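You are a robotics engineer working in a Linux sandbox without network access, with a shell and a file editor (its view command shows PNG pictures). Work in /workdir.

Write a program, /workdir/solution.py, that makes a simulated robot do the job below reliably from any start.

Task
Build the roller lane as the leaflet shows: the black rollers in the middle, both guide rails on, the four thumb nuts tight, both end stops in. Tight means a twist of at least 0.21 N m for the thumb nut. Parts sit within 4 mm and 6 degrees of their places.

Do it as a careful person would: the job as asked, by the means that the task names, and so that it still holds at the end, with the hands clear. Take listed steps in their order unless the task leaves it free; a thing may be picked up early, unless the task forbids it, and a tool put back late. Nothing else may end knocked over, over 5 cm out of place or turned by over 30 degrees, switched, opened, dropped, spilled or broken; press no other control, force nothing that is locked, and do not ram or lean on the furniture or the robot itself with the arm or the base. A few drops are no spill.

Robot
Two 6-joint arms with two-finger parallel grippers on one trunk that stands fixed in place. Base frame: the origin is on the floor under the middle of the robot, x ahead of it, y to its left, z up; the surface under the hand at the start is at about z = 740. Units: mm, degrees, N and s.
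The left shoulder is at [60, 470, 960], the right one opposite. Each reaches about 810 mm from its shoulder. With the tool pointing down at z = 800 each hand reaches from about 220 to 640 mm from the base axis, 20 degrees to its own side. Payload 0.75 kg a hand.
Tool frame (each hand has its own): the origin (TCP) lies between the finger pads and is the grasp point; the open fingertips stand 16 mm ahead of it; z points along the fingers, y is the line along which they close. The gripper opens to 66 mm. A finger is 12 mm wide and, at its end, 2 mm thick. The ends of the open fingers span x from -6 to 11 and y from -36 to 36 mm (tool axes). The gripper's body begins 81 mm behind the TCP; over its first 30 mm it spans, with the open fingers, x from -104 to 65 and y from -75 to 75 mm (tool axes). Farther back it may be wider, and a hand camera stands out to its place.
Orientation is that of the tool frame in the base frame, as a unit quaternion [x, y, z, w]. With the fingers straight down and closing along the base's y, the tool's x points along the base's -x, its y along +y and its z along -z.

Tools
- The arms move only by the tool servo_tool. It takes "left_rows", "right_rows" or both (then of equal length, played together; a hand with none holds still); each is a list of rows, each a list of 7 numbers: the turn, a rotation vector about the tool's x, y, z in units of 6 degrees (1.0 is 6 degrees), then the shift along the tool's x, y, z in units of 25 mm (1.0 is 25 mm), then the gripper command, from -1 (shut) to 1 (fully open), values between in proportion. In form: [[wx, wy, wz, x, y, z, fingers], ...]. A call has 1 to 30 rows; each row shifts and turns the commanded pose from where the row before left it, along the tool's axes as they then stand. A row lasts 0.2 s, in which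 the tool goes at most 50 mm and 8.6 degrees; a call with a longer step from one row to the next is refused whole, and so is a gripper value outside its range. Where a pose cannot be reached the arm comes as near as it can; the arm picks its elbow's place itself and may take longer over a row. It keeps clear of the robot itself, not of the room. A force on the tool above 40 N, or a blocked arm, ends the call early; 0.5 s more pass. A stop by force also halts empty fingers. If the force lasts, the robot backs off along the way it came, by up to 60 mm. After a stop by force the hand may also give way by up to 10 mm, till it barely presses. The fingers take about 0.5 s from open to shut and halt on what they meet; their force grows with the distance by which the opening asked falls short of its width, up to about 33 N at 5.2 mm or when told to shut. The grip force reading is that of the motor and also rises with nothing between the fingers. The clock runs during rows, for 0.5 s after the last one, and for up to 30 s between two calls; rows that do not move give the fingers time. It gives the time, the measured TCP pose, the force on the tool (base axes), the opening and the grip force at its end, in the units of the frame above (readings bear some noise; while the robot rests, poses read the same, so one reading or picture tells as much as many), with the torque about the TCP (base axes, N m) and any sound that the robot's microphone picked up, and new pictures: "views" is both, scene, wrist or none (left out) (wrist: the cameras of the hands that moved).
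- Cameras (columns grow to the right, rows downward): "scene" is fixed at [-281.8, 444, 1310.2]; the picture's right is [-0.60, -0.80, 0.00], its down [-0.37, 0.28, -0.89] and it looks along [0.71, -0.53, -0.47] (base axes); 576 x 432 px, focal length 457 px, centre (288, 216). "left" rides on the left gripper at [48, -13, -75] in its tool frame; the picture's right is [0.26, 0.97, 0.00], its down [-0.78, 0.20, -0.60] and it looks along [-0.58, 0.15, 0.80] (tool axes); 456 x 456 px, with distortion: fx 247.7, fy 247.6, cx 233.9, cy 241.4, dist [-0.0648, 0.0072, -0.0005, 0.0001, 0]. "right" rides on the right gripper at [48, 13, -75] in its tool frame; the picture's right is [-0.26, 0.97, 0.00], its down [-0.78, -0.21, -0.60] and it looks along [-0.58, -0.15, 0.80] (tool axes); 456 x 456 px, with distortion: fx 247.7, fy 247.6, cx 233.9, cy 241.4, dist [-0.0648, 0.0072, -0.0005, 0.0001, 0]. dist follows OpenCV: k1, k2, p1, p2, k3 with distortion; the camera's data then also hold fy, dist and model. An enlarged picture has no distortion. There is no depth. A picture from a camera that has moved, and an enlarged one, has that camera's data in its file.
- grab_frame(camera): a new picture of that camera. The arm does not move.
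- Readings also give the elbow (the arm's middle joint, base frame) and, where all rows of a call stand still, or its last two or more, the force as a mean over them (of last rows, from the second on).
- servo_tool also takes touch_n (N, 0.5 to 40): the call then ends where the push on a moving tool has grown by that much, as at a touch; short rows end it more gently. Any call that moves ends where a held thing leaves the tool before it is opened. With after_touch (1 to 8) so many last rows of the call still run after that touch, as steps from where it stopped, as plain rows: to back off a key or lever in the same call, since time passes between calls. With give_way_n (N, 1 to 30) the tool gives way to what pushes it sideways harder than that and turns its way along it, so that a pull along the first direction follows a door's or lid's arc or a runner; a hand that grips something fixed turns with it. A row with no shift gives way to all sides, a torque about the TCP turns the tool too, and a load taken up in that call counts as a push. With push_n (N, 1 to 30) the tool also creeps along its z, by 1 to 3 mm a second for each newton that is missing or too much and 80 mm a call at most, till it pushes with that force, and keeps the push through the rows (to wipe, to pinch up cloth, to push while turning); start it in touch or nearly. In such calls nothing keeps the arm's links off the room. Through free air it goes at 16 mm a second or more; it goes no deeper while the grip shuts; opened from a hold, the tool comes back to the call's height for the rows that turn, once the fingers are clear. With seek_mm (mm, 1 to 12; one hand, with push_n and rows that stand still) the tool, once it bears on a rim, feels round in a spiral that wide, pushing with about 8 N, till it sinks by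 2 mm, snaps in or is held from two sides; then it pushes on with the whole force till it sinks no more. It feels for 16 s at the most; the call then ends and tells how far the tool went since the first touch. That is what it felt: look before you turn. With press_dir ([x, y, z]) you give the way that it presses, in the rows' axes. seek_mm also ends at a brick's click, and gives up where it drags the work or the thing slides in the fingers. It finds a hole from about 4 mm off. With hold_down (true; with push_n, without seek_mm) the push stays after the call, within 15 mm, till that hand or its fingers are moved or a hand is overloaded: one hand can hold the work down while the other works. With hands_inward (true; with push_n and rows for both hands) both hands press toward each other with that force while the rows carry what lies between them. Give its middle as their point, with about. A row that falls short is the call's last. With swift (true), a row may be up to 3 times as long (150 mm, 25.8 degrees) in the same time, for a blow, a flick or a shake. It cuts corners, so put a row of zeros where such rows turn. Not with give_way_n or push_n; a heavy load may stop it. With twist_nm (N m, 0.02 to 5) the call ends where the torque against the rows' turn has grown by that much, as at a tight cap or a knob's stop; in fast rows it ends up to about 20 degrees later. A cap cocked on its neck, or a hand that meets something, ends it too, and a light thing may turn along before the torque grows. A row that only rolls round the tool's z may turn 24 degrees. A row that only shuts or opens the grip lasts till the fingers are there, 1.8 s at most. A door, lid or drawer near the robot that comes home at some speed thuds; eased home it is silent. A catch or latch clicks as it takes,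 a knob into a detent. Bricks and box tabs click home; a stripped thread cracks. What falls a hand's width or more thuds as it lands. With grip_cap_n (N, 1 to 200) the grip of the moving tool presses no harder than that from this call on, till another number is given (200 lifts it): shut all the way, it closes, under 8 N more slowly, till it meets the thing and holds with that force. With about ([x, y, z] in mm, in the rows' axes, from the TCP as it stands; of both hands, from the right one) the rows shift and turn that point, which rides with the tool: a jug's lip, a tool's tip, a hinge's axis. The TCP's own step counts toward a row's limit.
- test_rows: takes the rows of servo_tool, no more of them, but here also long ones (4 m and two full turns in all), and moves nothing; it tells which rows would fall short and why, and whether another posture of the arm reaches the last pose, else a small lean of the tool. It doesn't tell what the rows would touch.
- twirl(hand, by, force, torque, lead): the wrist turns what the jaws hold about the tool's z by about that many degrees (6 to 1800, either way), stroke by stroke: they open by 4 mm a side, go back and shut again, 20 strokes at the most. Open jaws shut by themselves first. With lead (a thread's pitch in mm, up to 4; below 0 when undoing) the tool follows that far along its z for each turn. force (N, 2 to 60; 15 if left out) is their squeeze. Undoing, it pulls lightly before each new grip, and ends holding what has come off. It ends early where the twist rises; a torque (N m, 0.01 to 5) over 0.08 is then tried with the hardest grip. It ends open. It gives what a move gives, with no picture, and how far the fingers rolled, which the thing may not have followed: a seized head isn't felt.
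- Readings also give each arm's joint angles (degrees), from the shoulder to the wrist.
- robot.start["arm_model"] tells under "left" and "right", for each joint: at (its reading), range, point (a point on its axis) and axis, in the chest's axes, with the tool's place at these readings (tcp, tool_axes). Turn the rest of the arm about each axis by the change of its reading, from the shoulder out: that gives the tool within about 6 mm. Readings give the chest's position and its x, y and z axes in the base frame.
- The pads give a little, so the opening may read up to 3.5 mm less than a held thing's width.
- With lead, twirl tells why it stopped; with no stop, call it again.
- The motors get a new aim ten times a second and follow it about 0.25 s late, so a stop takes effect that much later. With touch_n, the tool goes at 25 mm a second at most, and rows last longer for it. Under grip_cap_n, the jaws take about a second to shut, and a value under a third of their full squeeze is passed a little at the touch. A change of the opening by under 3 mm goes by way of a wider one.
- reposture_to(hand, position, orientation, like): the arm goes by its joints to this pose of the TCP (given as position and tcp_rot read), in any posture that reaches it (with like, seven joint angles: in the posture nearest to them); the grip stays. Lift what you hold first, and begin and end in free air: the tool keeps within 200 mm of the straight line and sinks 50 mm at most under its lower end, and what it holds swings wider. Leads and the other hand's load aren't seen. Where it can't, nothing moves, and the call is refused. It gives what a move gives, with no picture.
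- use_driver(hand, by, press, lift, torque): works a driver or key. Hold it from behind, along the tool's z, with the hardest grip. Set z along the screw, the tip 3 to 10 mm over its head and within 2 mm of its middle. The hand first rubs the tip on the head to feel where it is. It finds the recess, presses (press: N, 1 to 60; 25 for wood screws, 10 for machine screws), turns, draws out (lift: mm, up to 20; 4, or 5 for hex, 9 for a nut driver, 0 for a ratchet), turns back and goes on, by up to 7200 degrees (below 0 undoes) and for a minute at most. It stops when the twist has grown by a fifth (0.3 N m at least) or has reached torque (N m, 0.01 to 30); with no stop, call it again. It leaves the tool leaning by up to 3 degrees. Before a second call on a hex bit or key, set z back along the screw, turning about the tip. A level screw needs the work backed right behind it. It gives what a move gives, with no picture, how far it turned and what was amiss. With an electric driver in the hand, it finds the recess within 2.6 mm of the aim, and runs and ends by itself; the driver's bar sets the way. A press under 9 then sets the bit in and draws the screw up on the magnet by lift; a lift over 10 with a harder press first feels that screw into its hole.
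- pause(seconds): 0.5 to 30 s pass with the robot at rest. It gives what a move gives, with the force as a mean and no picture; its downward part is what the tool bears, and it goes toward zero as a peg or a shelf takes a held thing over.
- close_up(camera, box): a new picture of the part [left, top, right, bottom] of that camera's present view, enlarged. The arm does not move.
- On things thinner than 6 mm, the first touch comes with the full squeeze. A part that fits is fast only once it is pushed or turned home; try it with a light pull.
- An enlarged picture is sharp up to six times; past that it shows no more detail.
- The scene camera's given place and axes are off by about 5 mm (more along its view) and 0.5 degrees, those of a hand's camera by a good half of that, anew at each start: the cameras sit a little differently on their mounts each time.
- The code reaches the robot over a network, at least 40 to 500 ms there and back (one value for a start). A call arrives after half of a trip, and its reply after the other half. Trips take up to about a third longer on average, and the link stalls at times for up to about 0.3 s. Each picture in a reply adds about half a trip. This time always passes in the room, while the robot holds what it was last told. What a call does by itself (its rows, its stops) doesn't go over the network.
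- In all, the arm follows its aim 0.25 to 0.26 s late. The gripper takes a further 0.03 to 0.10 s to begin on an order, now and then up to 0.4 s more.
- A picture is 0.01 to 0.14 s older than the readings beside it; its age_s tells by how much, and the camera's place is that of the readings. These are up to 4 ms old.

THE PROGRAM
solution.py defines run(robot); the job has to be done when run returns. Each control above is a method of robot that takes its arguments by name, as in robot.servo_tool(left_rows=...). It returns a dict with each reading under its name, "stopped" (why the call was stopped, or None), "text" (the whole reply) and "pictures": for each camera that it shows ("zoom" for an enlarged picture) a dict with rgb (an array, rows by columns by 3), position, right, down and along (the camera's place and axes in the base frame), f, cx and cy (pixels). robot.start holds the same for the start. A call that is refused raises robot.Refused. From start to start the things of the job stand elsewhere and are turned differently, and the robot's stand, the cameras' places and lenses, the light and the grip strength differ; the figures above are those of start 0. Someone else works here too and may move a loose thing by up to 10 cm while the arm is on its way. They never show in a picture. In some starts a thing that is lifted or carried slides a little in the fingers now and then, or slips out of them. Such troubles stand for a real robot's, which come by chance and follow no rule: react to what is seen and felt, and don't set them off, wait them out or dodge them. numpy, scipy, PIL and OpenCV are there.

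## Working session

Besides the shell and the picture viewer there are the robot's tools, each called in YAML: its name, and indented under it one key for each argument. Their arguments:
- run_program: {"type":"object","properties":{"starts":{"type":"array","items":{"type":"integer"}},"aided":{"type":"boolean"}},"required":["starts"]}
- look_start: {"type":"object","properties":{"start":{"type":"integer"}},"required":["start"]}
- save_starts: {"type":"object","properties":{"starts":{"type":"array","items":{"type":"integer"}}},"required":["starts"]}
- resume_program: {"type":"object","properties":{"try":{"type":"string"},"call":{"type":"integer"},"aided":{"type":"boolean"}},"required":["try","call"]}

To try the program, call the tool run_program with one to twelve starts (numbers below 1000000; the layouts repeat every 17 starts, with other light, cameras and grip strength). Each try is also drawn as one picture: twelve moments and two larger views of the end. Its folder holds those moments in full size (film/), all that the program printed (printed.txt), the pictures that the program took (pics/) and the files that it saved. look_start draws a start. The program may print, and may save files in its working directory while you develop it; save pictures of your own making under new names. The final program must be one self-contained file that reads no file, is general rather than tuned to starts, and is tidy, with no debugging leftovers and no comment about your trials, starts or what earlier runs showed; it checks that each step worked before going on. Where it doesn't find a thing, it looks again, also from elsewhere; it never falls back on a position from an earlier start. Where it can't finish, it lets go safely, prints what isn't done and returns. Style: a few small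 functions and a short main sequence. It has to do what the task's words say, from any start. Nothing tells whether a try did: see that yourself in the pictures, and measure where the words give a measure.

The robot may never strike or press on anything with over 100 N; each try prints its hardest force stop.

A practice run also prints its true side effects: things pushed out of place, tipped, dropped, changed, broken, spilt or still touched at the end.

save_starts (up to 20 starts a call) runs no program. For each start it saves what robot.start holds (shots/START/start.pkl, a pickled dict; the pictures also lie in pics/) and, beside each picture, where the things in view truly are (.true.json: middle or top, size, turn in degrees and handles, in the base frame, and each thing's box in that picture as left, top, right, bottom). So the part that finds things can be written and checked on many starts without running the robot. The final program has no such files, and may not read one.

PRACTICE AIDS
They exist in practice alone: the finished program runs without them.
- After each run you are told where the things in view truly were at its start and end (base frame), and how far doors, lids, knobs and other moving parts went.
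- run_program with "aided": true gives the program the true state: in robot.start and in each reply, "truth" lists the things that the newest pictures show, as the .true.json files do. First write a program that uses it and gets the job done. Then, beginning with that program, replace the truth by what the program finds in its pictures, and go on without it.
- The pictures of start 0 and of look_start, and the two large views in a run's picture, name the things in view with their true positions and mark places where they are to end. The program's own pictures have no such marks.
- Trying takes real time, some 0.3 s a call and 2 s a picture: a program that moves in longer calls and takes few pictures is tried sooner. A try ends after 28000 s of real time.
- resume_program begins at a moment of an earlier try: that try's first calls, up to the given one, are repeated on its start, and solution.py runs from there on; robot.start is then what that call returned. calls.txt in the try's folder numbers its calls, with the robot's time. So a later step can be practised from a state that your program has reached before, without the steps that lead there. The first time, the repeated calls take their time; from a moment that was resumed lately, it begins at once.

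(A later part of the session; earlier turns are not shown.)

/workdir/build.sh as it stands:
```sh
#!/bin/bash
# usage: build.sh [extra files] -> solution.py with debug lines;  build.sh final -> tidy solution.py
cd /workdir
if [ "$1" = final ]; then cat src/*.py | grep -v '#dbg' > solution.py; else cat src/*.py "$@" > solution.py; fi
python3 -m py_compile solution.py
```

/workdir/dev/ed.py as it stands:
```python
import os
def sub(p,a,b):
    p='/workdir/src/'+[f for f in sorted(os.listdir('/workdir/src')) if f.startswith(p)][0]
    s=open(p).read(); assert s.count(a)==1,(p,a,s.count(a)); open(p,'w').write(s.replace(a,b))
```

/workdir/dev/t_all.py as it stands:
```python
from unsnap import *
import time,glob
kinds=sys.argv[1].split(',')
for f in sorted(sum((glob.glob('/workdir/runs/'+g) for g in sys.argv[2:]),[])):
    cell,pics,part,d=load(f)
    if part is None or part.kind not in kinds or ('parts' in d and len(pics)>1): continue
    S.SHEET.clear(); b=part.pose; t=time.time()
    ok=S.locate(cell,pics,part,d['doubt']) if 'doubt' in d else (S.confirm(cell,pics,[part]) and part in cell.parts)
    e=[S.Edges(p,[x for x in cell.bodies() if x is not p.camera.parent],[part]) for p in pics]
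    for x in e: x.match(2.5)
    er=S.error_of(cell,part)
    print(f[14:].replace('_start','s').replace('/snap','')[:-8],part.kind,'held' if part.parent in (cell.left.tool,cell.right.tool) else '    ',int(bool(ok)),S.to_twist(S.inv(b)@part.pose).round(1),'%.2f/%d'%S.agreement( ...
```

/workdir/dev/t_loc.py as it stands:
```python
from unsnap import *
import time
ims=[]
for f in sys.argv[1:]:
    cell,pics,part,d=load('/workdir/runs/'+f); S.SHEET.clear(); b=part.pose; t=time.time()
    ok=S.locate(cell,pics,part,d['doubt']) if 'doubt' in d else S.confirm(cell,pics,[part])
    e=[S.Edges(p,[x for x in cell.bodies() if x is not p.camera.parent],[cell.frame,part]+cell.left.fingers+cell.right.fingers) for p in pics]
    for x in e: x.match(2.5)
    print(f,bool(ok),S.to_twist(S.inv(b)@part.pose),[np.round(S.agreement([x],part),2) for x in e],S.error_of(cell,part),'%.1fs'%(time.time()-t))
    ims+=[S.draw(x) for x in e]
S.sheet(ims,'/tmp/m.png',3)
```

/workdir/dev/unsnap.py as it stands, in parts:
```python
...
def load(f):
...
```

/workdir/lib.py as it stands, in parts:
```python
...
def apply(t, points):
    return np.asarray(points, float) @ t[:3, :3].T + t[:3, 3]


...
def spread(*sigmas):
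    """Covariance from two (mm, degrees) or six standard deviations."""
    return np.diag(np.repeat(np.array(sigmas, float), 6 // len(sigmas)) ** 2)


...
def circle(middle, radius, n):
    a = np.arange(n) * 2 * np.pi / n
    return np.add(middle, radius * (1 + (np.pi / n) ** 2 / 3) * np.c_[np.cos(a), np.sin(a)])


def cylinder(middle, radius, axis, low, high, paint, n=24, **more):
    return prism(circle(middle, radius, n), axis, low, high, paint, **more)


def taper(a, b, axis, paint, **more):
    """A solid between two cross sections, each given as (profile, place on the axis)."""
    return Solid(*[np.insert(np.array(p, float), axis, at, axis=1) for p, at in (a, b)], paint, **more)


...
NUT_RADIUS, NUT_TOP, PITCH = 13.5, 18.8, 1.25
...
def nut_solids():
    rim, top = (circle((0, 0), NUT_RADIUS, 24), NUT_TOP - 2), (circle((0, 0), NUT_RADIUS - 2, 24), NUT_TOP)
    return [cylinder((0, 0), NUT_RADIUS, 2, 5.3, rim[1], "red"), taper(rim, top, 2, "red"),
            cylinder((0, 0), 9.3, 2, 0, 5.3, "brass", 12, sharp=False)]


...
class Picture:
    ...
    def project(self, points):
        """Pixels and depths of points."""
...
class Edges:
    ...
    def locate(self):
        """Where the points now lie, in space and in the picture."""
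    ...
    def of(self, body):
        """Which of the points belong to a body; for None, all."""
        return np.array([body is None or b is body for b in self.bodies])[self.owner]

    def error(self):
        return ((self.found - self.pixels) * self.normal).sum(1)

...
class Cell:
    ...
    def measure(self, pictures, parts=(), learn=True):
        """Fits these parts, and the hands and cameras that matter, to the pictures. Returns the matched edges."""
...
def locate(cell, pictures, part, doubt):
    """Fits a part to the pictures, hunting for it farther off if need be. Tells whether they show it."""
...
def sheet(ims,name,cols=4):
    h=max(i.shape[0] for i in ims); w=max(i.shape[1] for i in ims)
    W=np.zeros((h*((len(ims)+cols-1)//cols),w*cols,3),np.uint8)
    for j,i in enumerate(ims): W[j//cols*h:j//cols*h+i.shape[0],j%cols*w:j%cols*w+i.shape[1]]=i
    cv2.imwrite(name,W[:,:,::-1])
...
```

View /tmp/m.png

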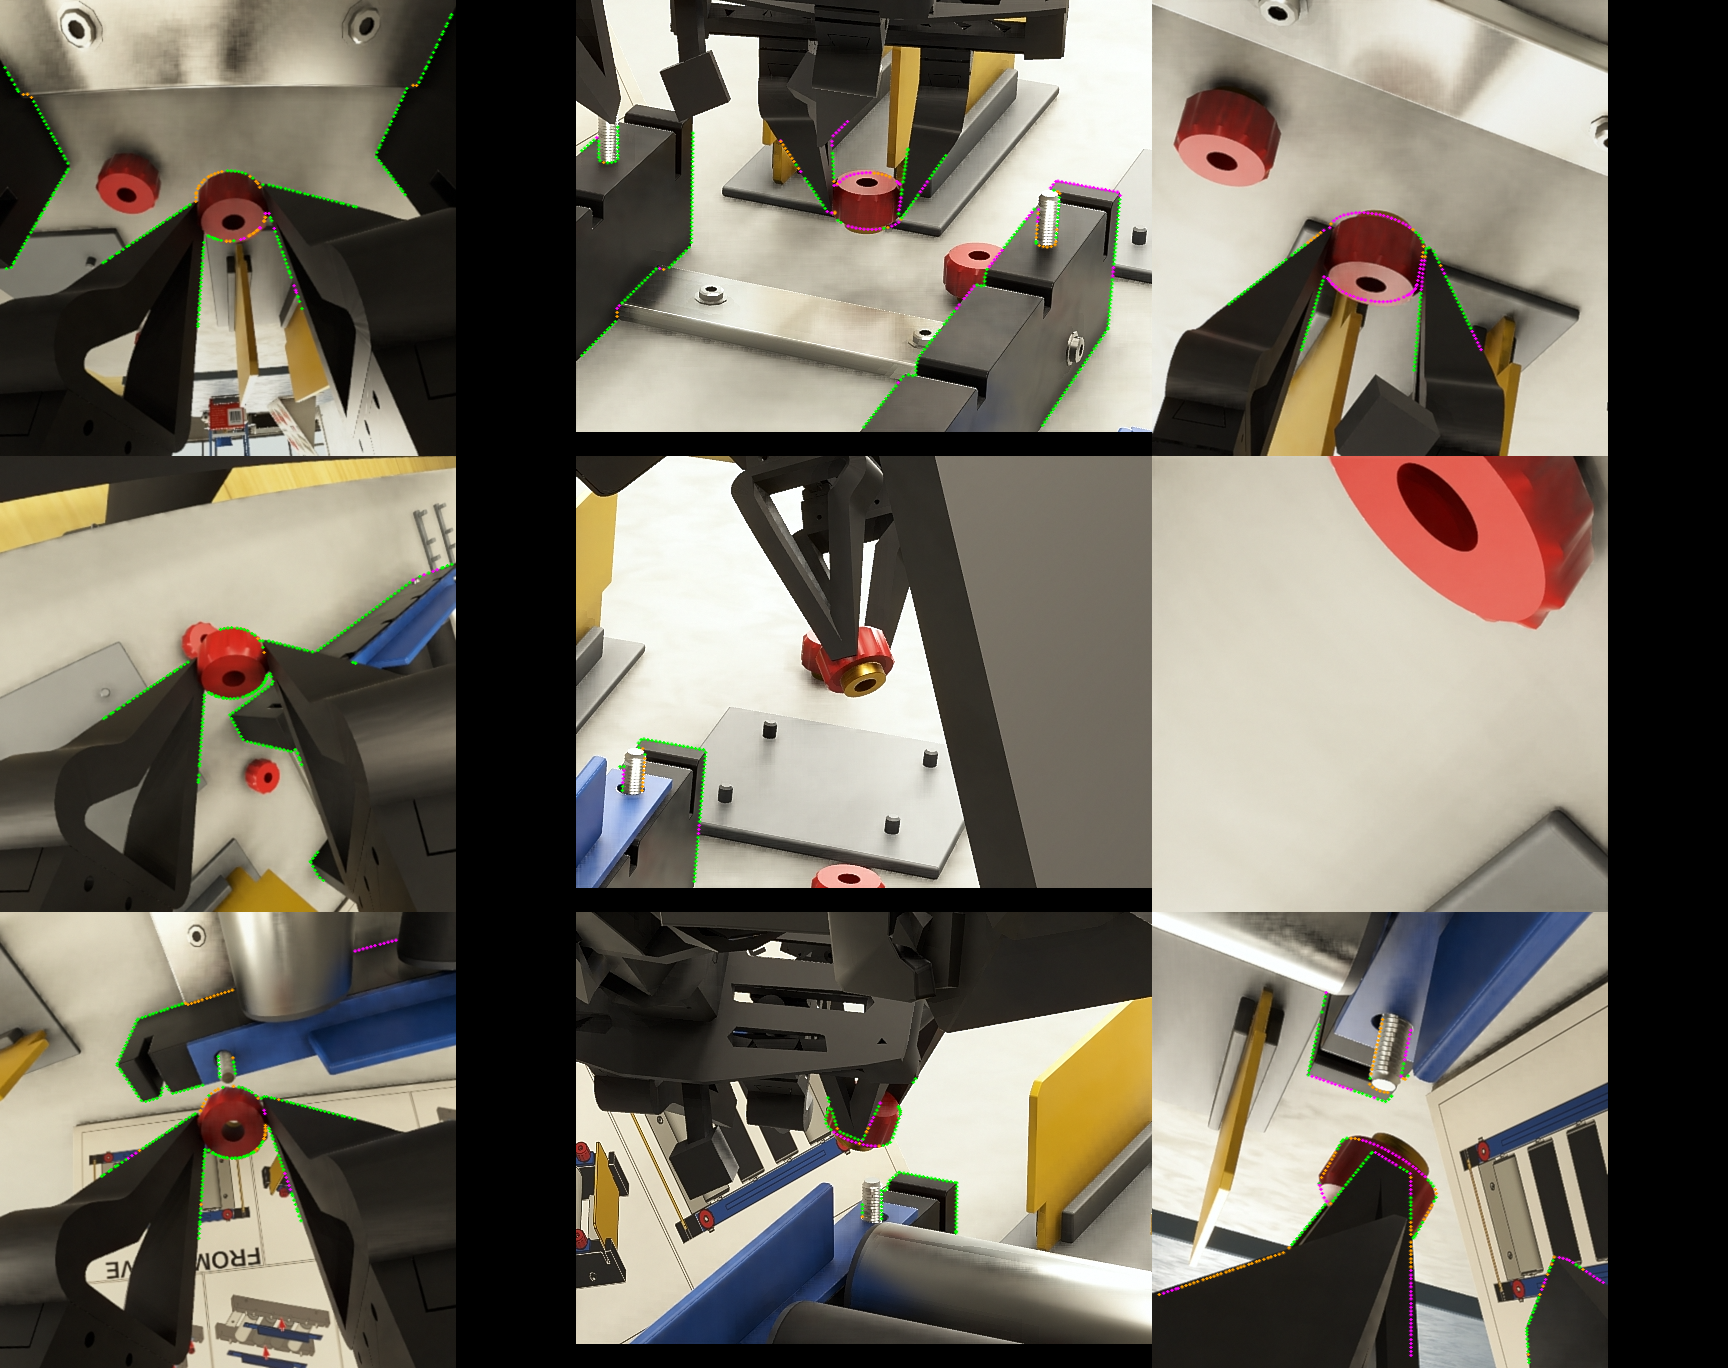

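```bash
cd /workdir/dev; cat > /tmp/z.py <<'E'
import sys; sys.path.insert(0,'/workdir/dev')
from unsnap import *
ims=[]
for f,k,c,h in (('018_start12/snap_0320',1,(272,205),70),('018_start12/snap_0040',1,(290,200),60),('018_start12/snap_0040',2,(220,255),75),('018_start12/snap_0339',2,(225,280),85),('018_start13/snap_0043',1,None,70),('018_start13/snap_0043',2,None,80),('018_start13/snap_0062',1,None,70),('018_start13/snap_0062',2,None,80)):
    cell,pics,part,d=load('/workdir/runs/'+f+'_locate.pkl'); p=pics[k]
    if c is None: c=p.project(S.apply(part.pose,[0,0,10]))[0].astype(int)
    im=cv2.getRectSubPix(p.raw.astype(np.uint8),(2*h,2*h),(float(c[0]),float(c[1]))); ims.append(cv2.resize(im,(400,400),interpolation=cv2.INTER_CUBIC))
    print(f,k,'px/mm',p.f/p.project(part.position)[1]*200/h)
S.sheet(ims,'/tmp/m.png',4)
E
python3 /tmp/z.py; grep -h -A8 '"thumb nut"' ../shots/0/pics/000_right.true.json | head -30 | tr -d '\n ' | cut -c1-600
```

```text
018_start12/snap_0320 1 px/mm 7.467861408408827
018_start12/snap_0040 1 px/mm 8.240216974564953
018_start12/snap_0040 2 px/mm 9.341942449373965
018_start12/snap_0339 2 px/mm 9.385921958895066
018_start13/snap_0043 1 px/mm 10.401896626327138
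018_start13/snap_0043 2 px/mm 8.713349632759
018_start13/snap_0062 1 px/mm 10.257366025938186
018_start13/snap_0062 2 px/mm 8.433447559356853
{"time_s":0.0,"things":[{"name":"shortsteelroller","centre":[328.0,285.0,771.0],"size":[49.0,49.0,182.0],"yaw":-180.0,"tilt":90,"foot_top_z":[746.0,795.0]},{"name":"shortrubberroller","centre":[484.0,285.0,771.0],"size":[49.0,49.0,182.0],"yaw":-180.0,"tilt":90,"foot_top_z":[746.0,795.0],"box":[483,165,488,186]},{"name":"shortrubberroller","centre":[562.0,285.0,771.0],"size":[49.0,49.0,182.0],"yaw":-180.0,"tilt":90,"foot_top_z":[746.0,795.0]},{"name":"shortsteelroller","centre":[406.0,285.0,771.0],"size":[49.0,49.0,182.0],"yaw":-180.0,"tilt":90,"foot_top_z":[746.0,795.0]},{"name":"guiderail","c
```

View /tmp/m.png

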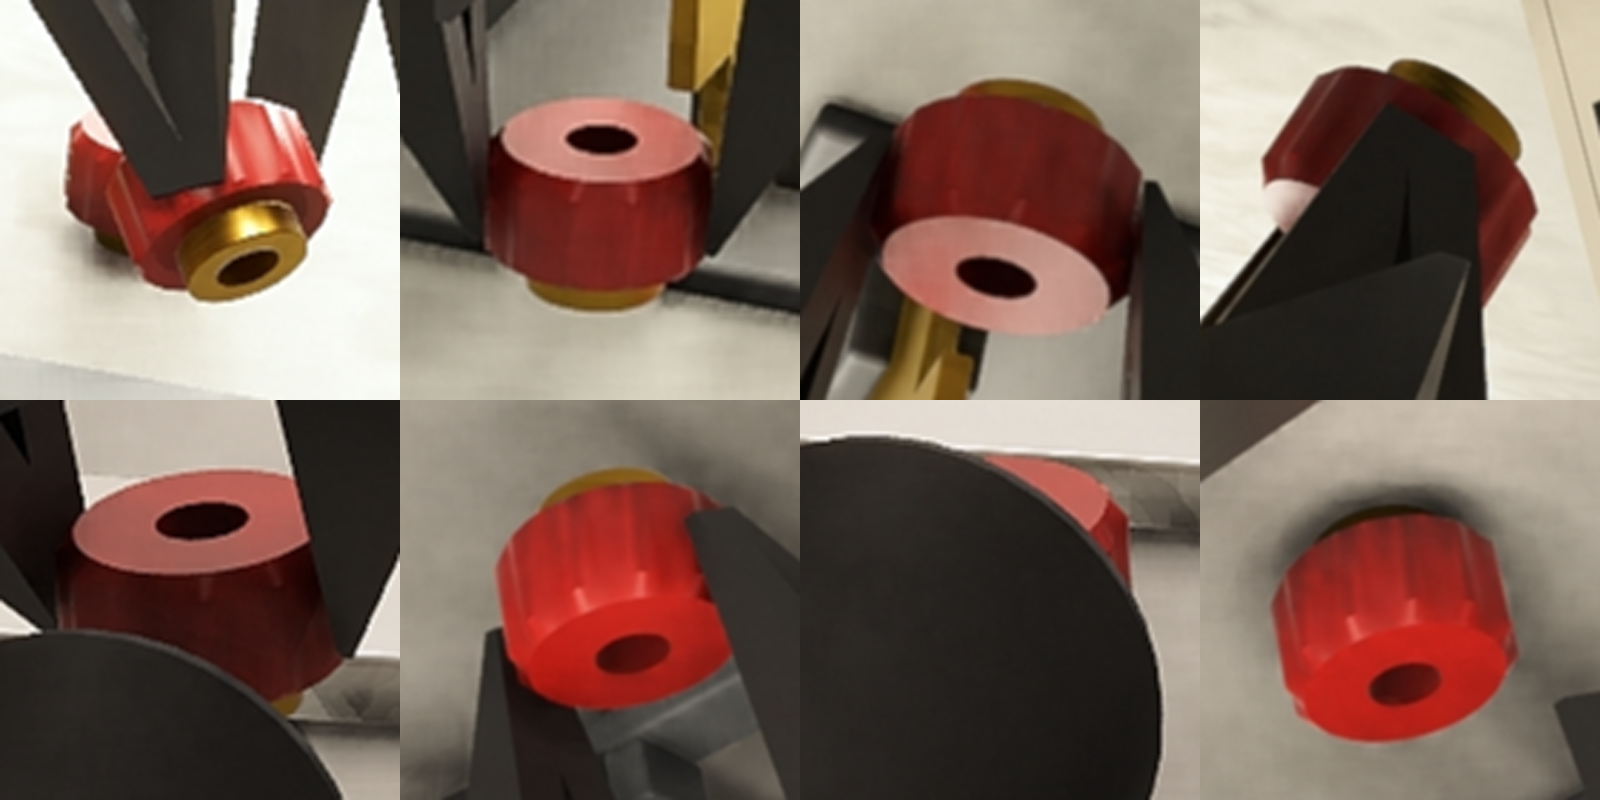

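```bash
cd /workdir/dev; cat > /tmp/e.py <<'E'
from ed import sub
sub('b_model','''def nut_solids():
    rim, top = (circle((0, 0), NUT_RADIUS, 24), NUT_TOP - 2), (circle((0, 0), NUT_RADIUS - 2, 24), NUT_TOP)
    return [cylinder((0, 0), NUT_RADIUS, 2, 5.3, rim[1], "red"), taper(rim, top, 2, "red"),
            cylinder((0, 0), 9.3, 2, 0, 5.3, "brass", 12, sharp=False)]
''','''def nut_solids(R=13.5,r=12.3,top=18.8,ch=1.5,foot=5,cb=1.,collar=8.3,bore=4.2):
    rings = [(circle((0, 0), radius, 24), z) for radius, z in ((r, foot), (R, foot + cb), (R, top - ch), (r, top))]
    return [taper(a, b, 2, "red") for a, b in zip(rings, rings[1:])] + [
        cylinder((0, 0), collar, 2, 0, foot, "brass", 16), cylinder((0, 0), bore, 2, top, top + .05, "bore", 16)]
''')
sub('c_','''"red": (1.05, .3, .28), "yellow": (1.05, .82, .15), "brass": (.4, .3, .1)}''','''"red": (.85, .2, .2), "yellow": (1.05, .82, .15), "brass": (.65, .48, .08), "bore": (.2, .03, .03)}''')
sub('c_','''"red": ramp((r - g) / most, .3, .5),''','''"red": ramp((r - g - np.abs(g - b)) / most, .1, .25),''')
sub('c_','''brass=1 - like["red"], black=dark, hand=dark)''','''brass=like["yellow"], black=dark, hand=dark,
                bore=np.maximum(dark, like["red"]))''')
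sub('c_','''solid.paint not in ("steel", "mirror"):''','''solid.paint not in ("steel", "mirror", "brass", "bore"):''')
E
python3 /tmp/e.py 2>&1 || PYTHONPATH=. python3 /tmp/e.py; cd ..; ./build.sh dev/tools.py; cp solution.py lib.py; cd dev
cat > t_nut.py <<'E'
from unsnap import *
import glob
data=[]
for f in sorted(glob.glob('/workdir/runs/01[89]*/snap*')):
    cell,pics,part,d=load(f)
    if part is not None and part.kind=='nut' and not ('parts' in d and len(pics)>1) and not any(k in f for k in('0345','0351','0364','0373','0357')):
        S.locate(cell,pics,part,d.get('doubt',(2.5,2.5,1,1,1,1.5))); data.append((f,cell,pics,part))
def resid(P):
    out=[]
    for f,cell,pics,part in data:
        part.solids=S.nut_solids(**P); part.cov=S.spread(2,2,2,4,4,1)
        for e in cell.measure(pics,[part]):
            m=e.of(part)&(e.quality>.3)
            out+=list(np.c_[np.hypot(*e.local[m,:2].T),e.local[m,2],(e.error()/e.rate)[m],e.rate[m],e.local_side[m,2],e.inner[m]])
    return np.array(out)
P=dict(R=13.5,r=12.3,top=18.8,ch=1.5,foot=5,cb=1.,collar=8.3,bore=4.2)
exec(sys.argv[1] if len(sys.argv)>1 else '')
o=resid(P); rad,z,err,rate,sz,inner=o.T; print(len(data),len(o))
for name,m in dict(bore=rad<5,collar_side=(abs(rad-P['collar'])<.6)&(abs(sz)<.3),collar_low=(abs(rad-P['collar'])<.6)&(sz<-.3),top=(z>P['top']-.1)&(rad>6),rim=abs(z-P['top']+P['ch'])<.05,side=(rad>13)&(abs(sz)<.2),low=abs(z-P['foot']-P['cb'])<.05,foot=(abs(z-P['foot'])<.05)&(rad>10)).items():
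    if m.any(): print(name,m.sum(),np.percentile(err[m],[25,50,75]).round(2),'side z',sz[m].mean().round(2))
E
python3 t_nut.py
```

```text
Traceback (most recent call last):
  File "/tmp/e.py", line 1, in <module>
    from ed import sub
ModuleNotFoundError: No module named 'ed'
9 1224
bore 211 [-0.03  0.04  0.16] side z 0.02
collar_side 4 [-0.31 -0.15  0.03] side z -0.04
collar_low 57 [-0.35 -0.08 -0.01] side z -0.84
top 123 [-0.11 -0.01  0.05] side z 0.79
rim 282 [-0.37 -0.14  0.08] side z 0.4
side 217 [-0.17  0.03  0.18] side z -0.02
low 397 [-0.1   0.02  0.15] side z -0.41
foot 34 [0.22 0.36 0.44] side z -0.83
```

```bash
cd /workdir/dev; python3 t_all.py nut '01[89]*/snap*' 2>&1 | tail -30;  python3 t_loc.py 018_start12/snap_0040_locate.pkl 018_start13/snap_0043_locate.pkl 018_start12/snap_0364_locate.pkl >/dev/null
```

```text
018s12_0024_con nut      1 [-0.9  0.2 -0.8 -0.2  0.1  0. ] 0.94/90 [-0.76  0.27  0.27] 0s
018s12_0026_con nut      1 [ 0.5  0.1 -0.1 -0.4  0.3  0. ] 0.87/107 [-0.94 -0.25  0.58] 0s
018s12_0040_lo nut held 1 [-0.8  0.9  1.  -0.7  1.1 -0.3] 0.64/243 [-0.64  0.46  0.06] 11s
018s12_0320_lo nut held 1 [ 0.2  0.7  0.5 -0.9  0.9  0.2] 0.97/70 [-0.27 -0.21  0.  ] 3s
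018s12_0339_lo nut held 1 [  5.2   1.   -0.6   2.2 -15.6   0.5] 0.64/236 [-0.46  0.58 -0.59] 14s
018s12_0345_lo nut held 1 [  4.9   1.   -0.5   2.2 -15.7   1.7] 0.64/240 [ 0.23  0.23 -0.53] 14s
018s12_0351_lo nut held 1 [  4.9   0.2  -0.5  -1.5 -16.2   3. ] 0.66/243 [-0.23 -0.11  0.02] 12s
018s12_0357_lo nut held 1 [  4.7   0.5  -0.6   0.6 -15.5   2. ] 0.65/227 [-0.52 -0.1  -0.31] 12s
018s12_0364_lo nut held 0 [-0. -0.  0. -0. -0. -0.] 0.14/245 [-0.1  -0.34 -0.61] 13s
018s12_0373_lo nut held 0 [ 0. -0.  0.  0. -0.  0.] 0.19/225 [ 0.47 -0.82 -0.53] 11s
018s13_0024_con nut      1 [ 0.   0.2  0.2  0.1 -0.1  0.1] 0.86/101 [0.55 0.24 0.26] 0s
018s13_0027_con nut      1 [ 0.6  0.4  0.5  0.3 -0.2 -0. ] 0.70/108 [0.25 0.39 0.69] 0s
018s13_0043_lo nut held 1 [-1.  -0.7 -0.4  0.1 -0.5  0.5] 0.81/222 [-0.05  0.14 -0.02] 2s
018s13_0062_lo nut      1 [ 0.1  1.7  0.3 -0.1 -0.9 -0. ] 0.70/265 [-0.32  0.03  0.69] 2s
```

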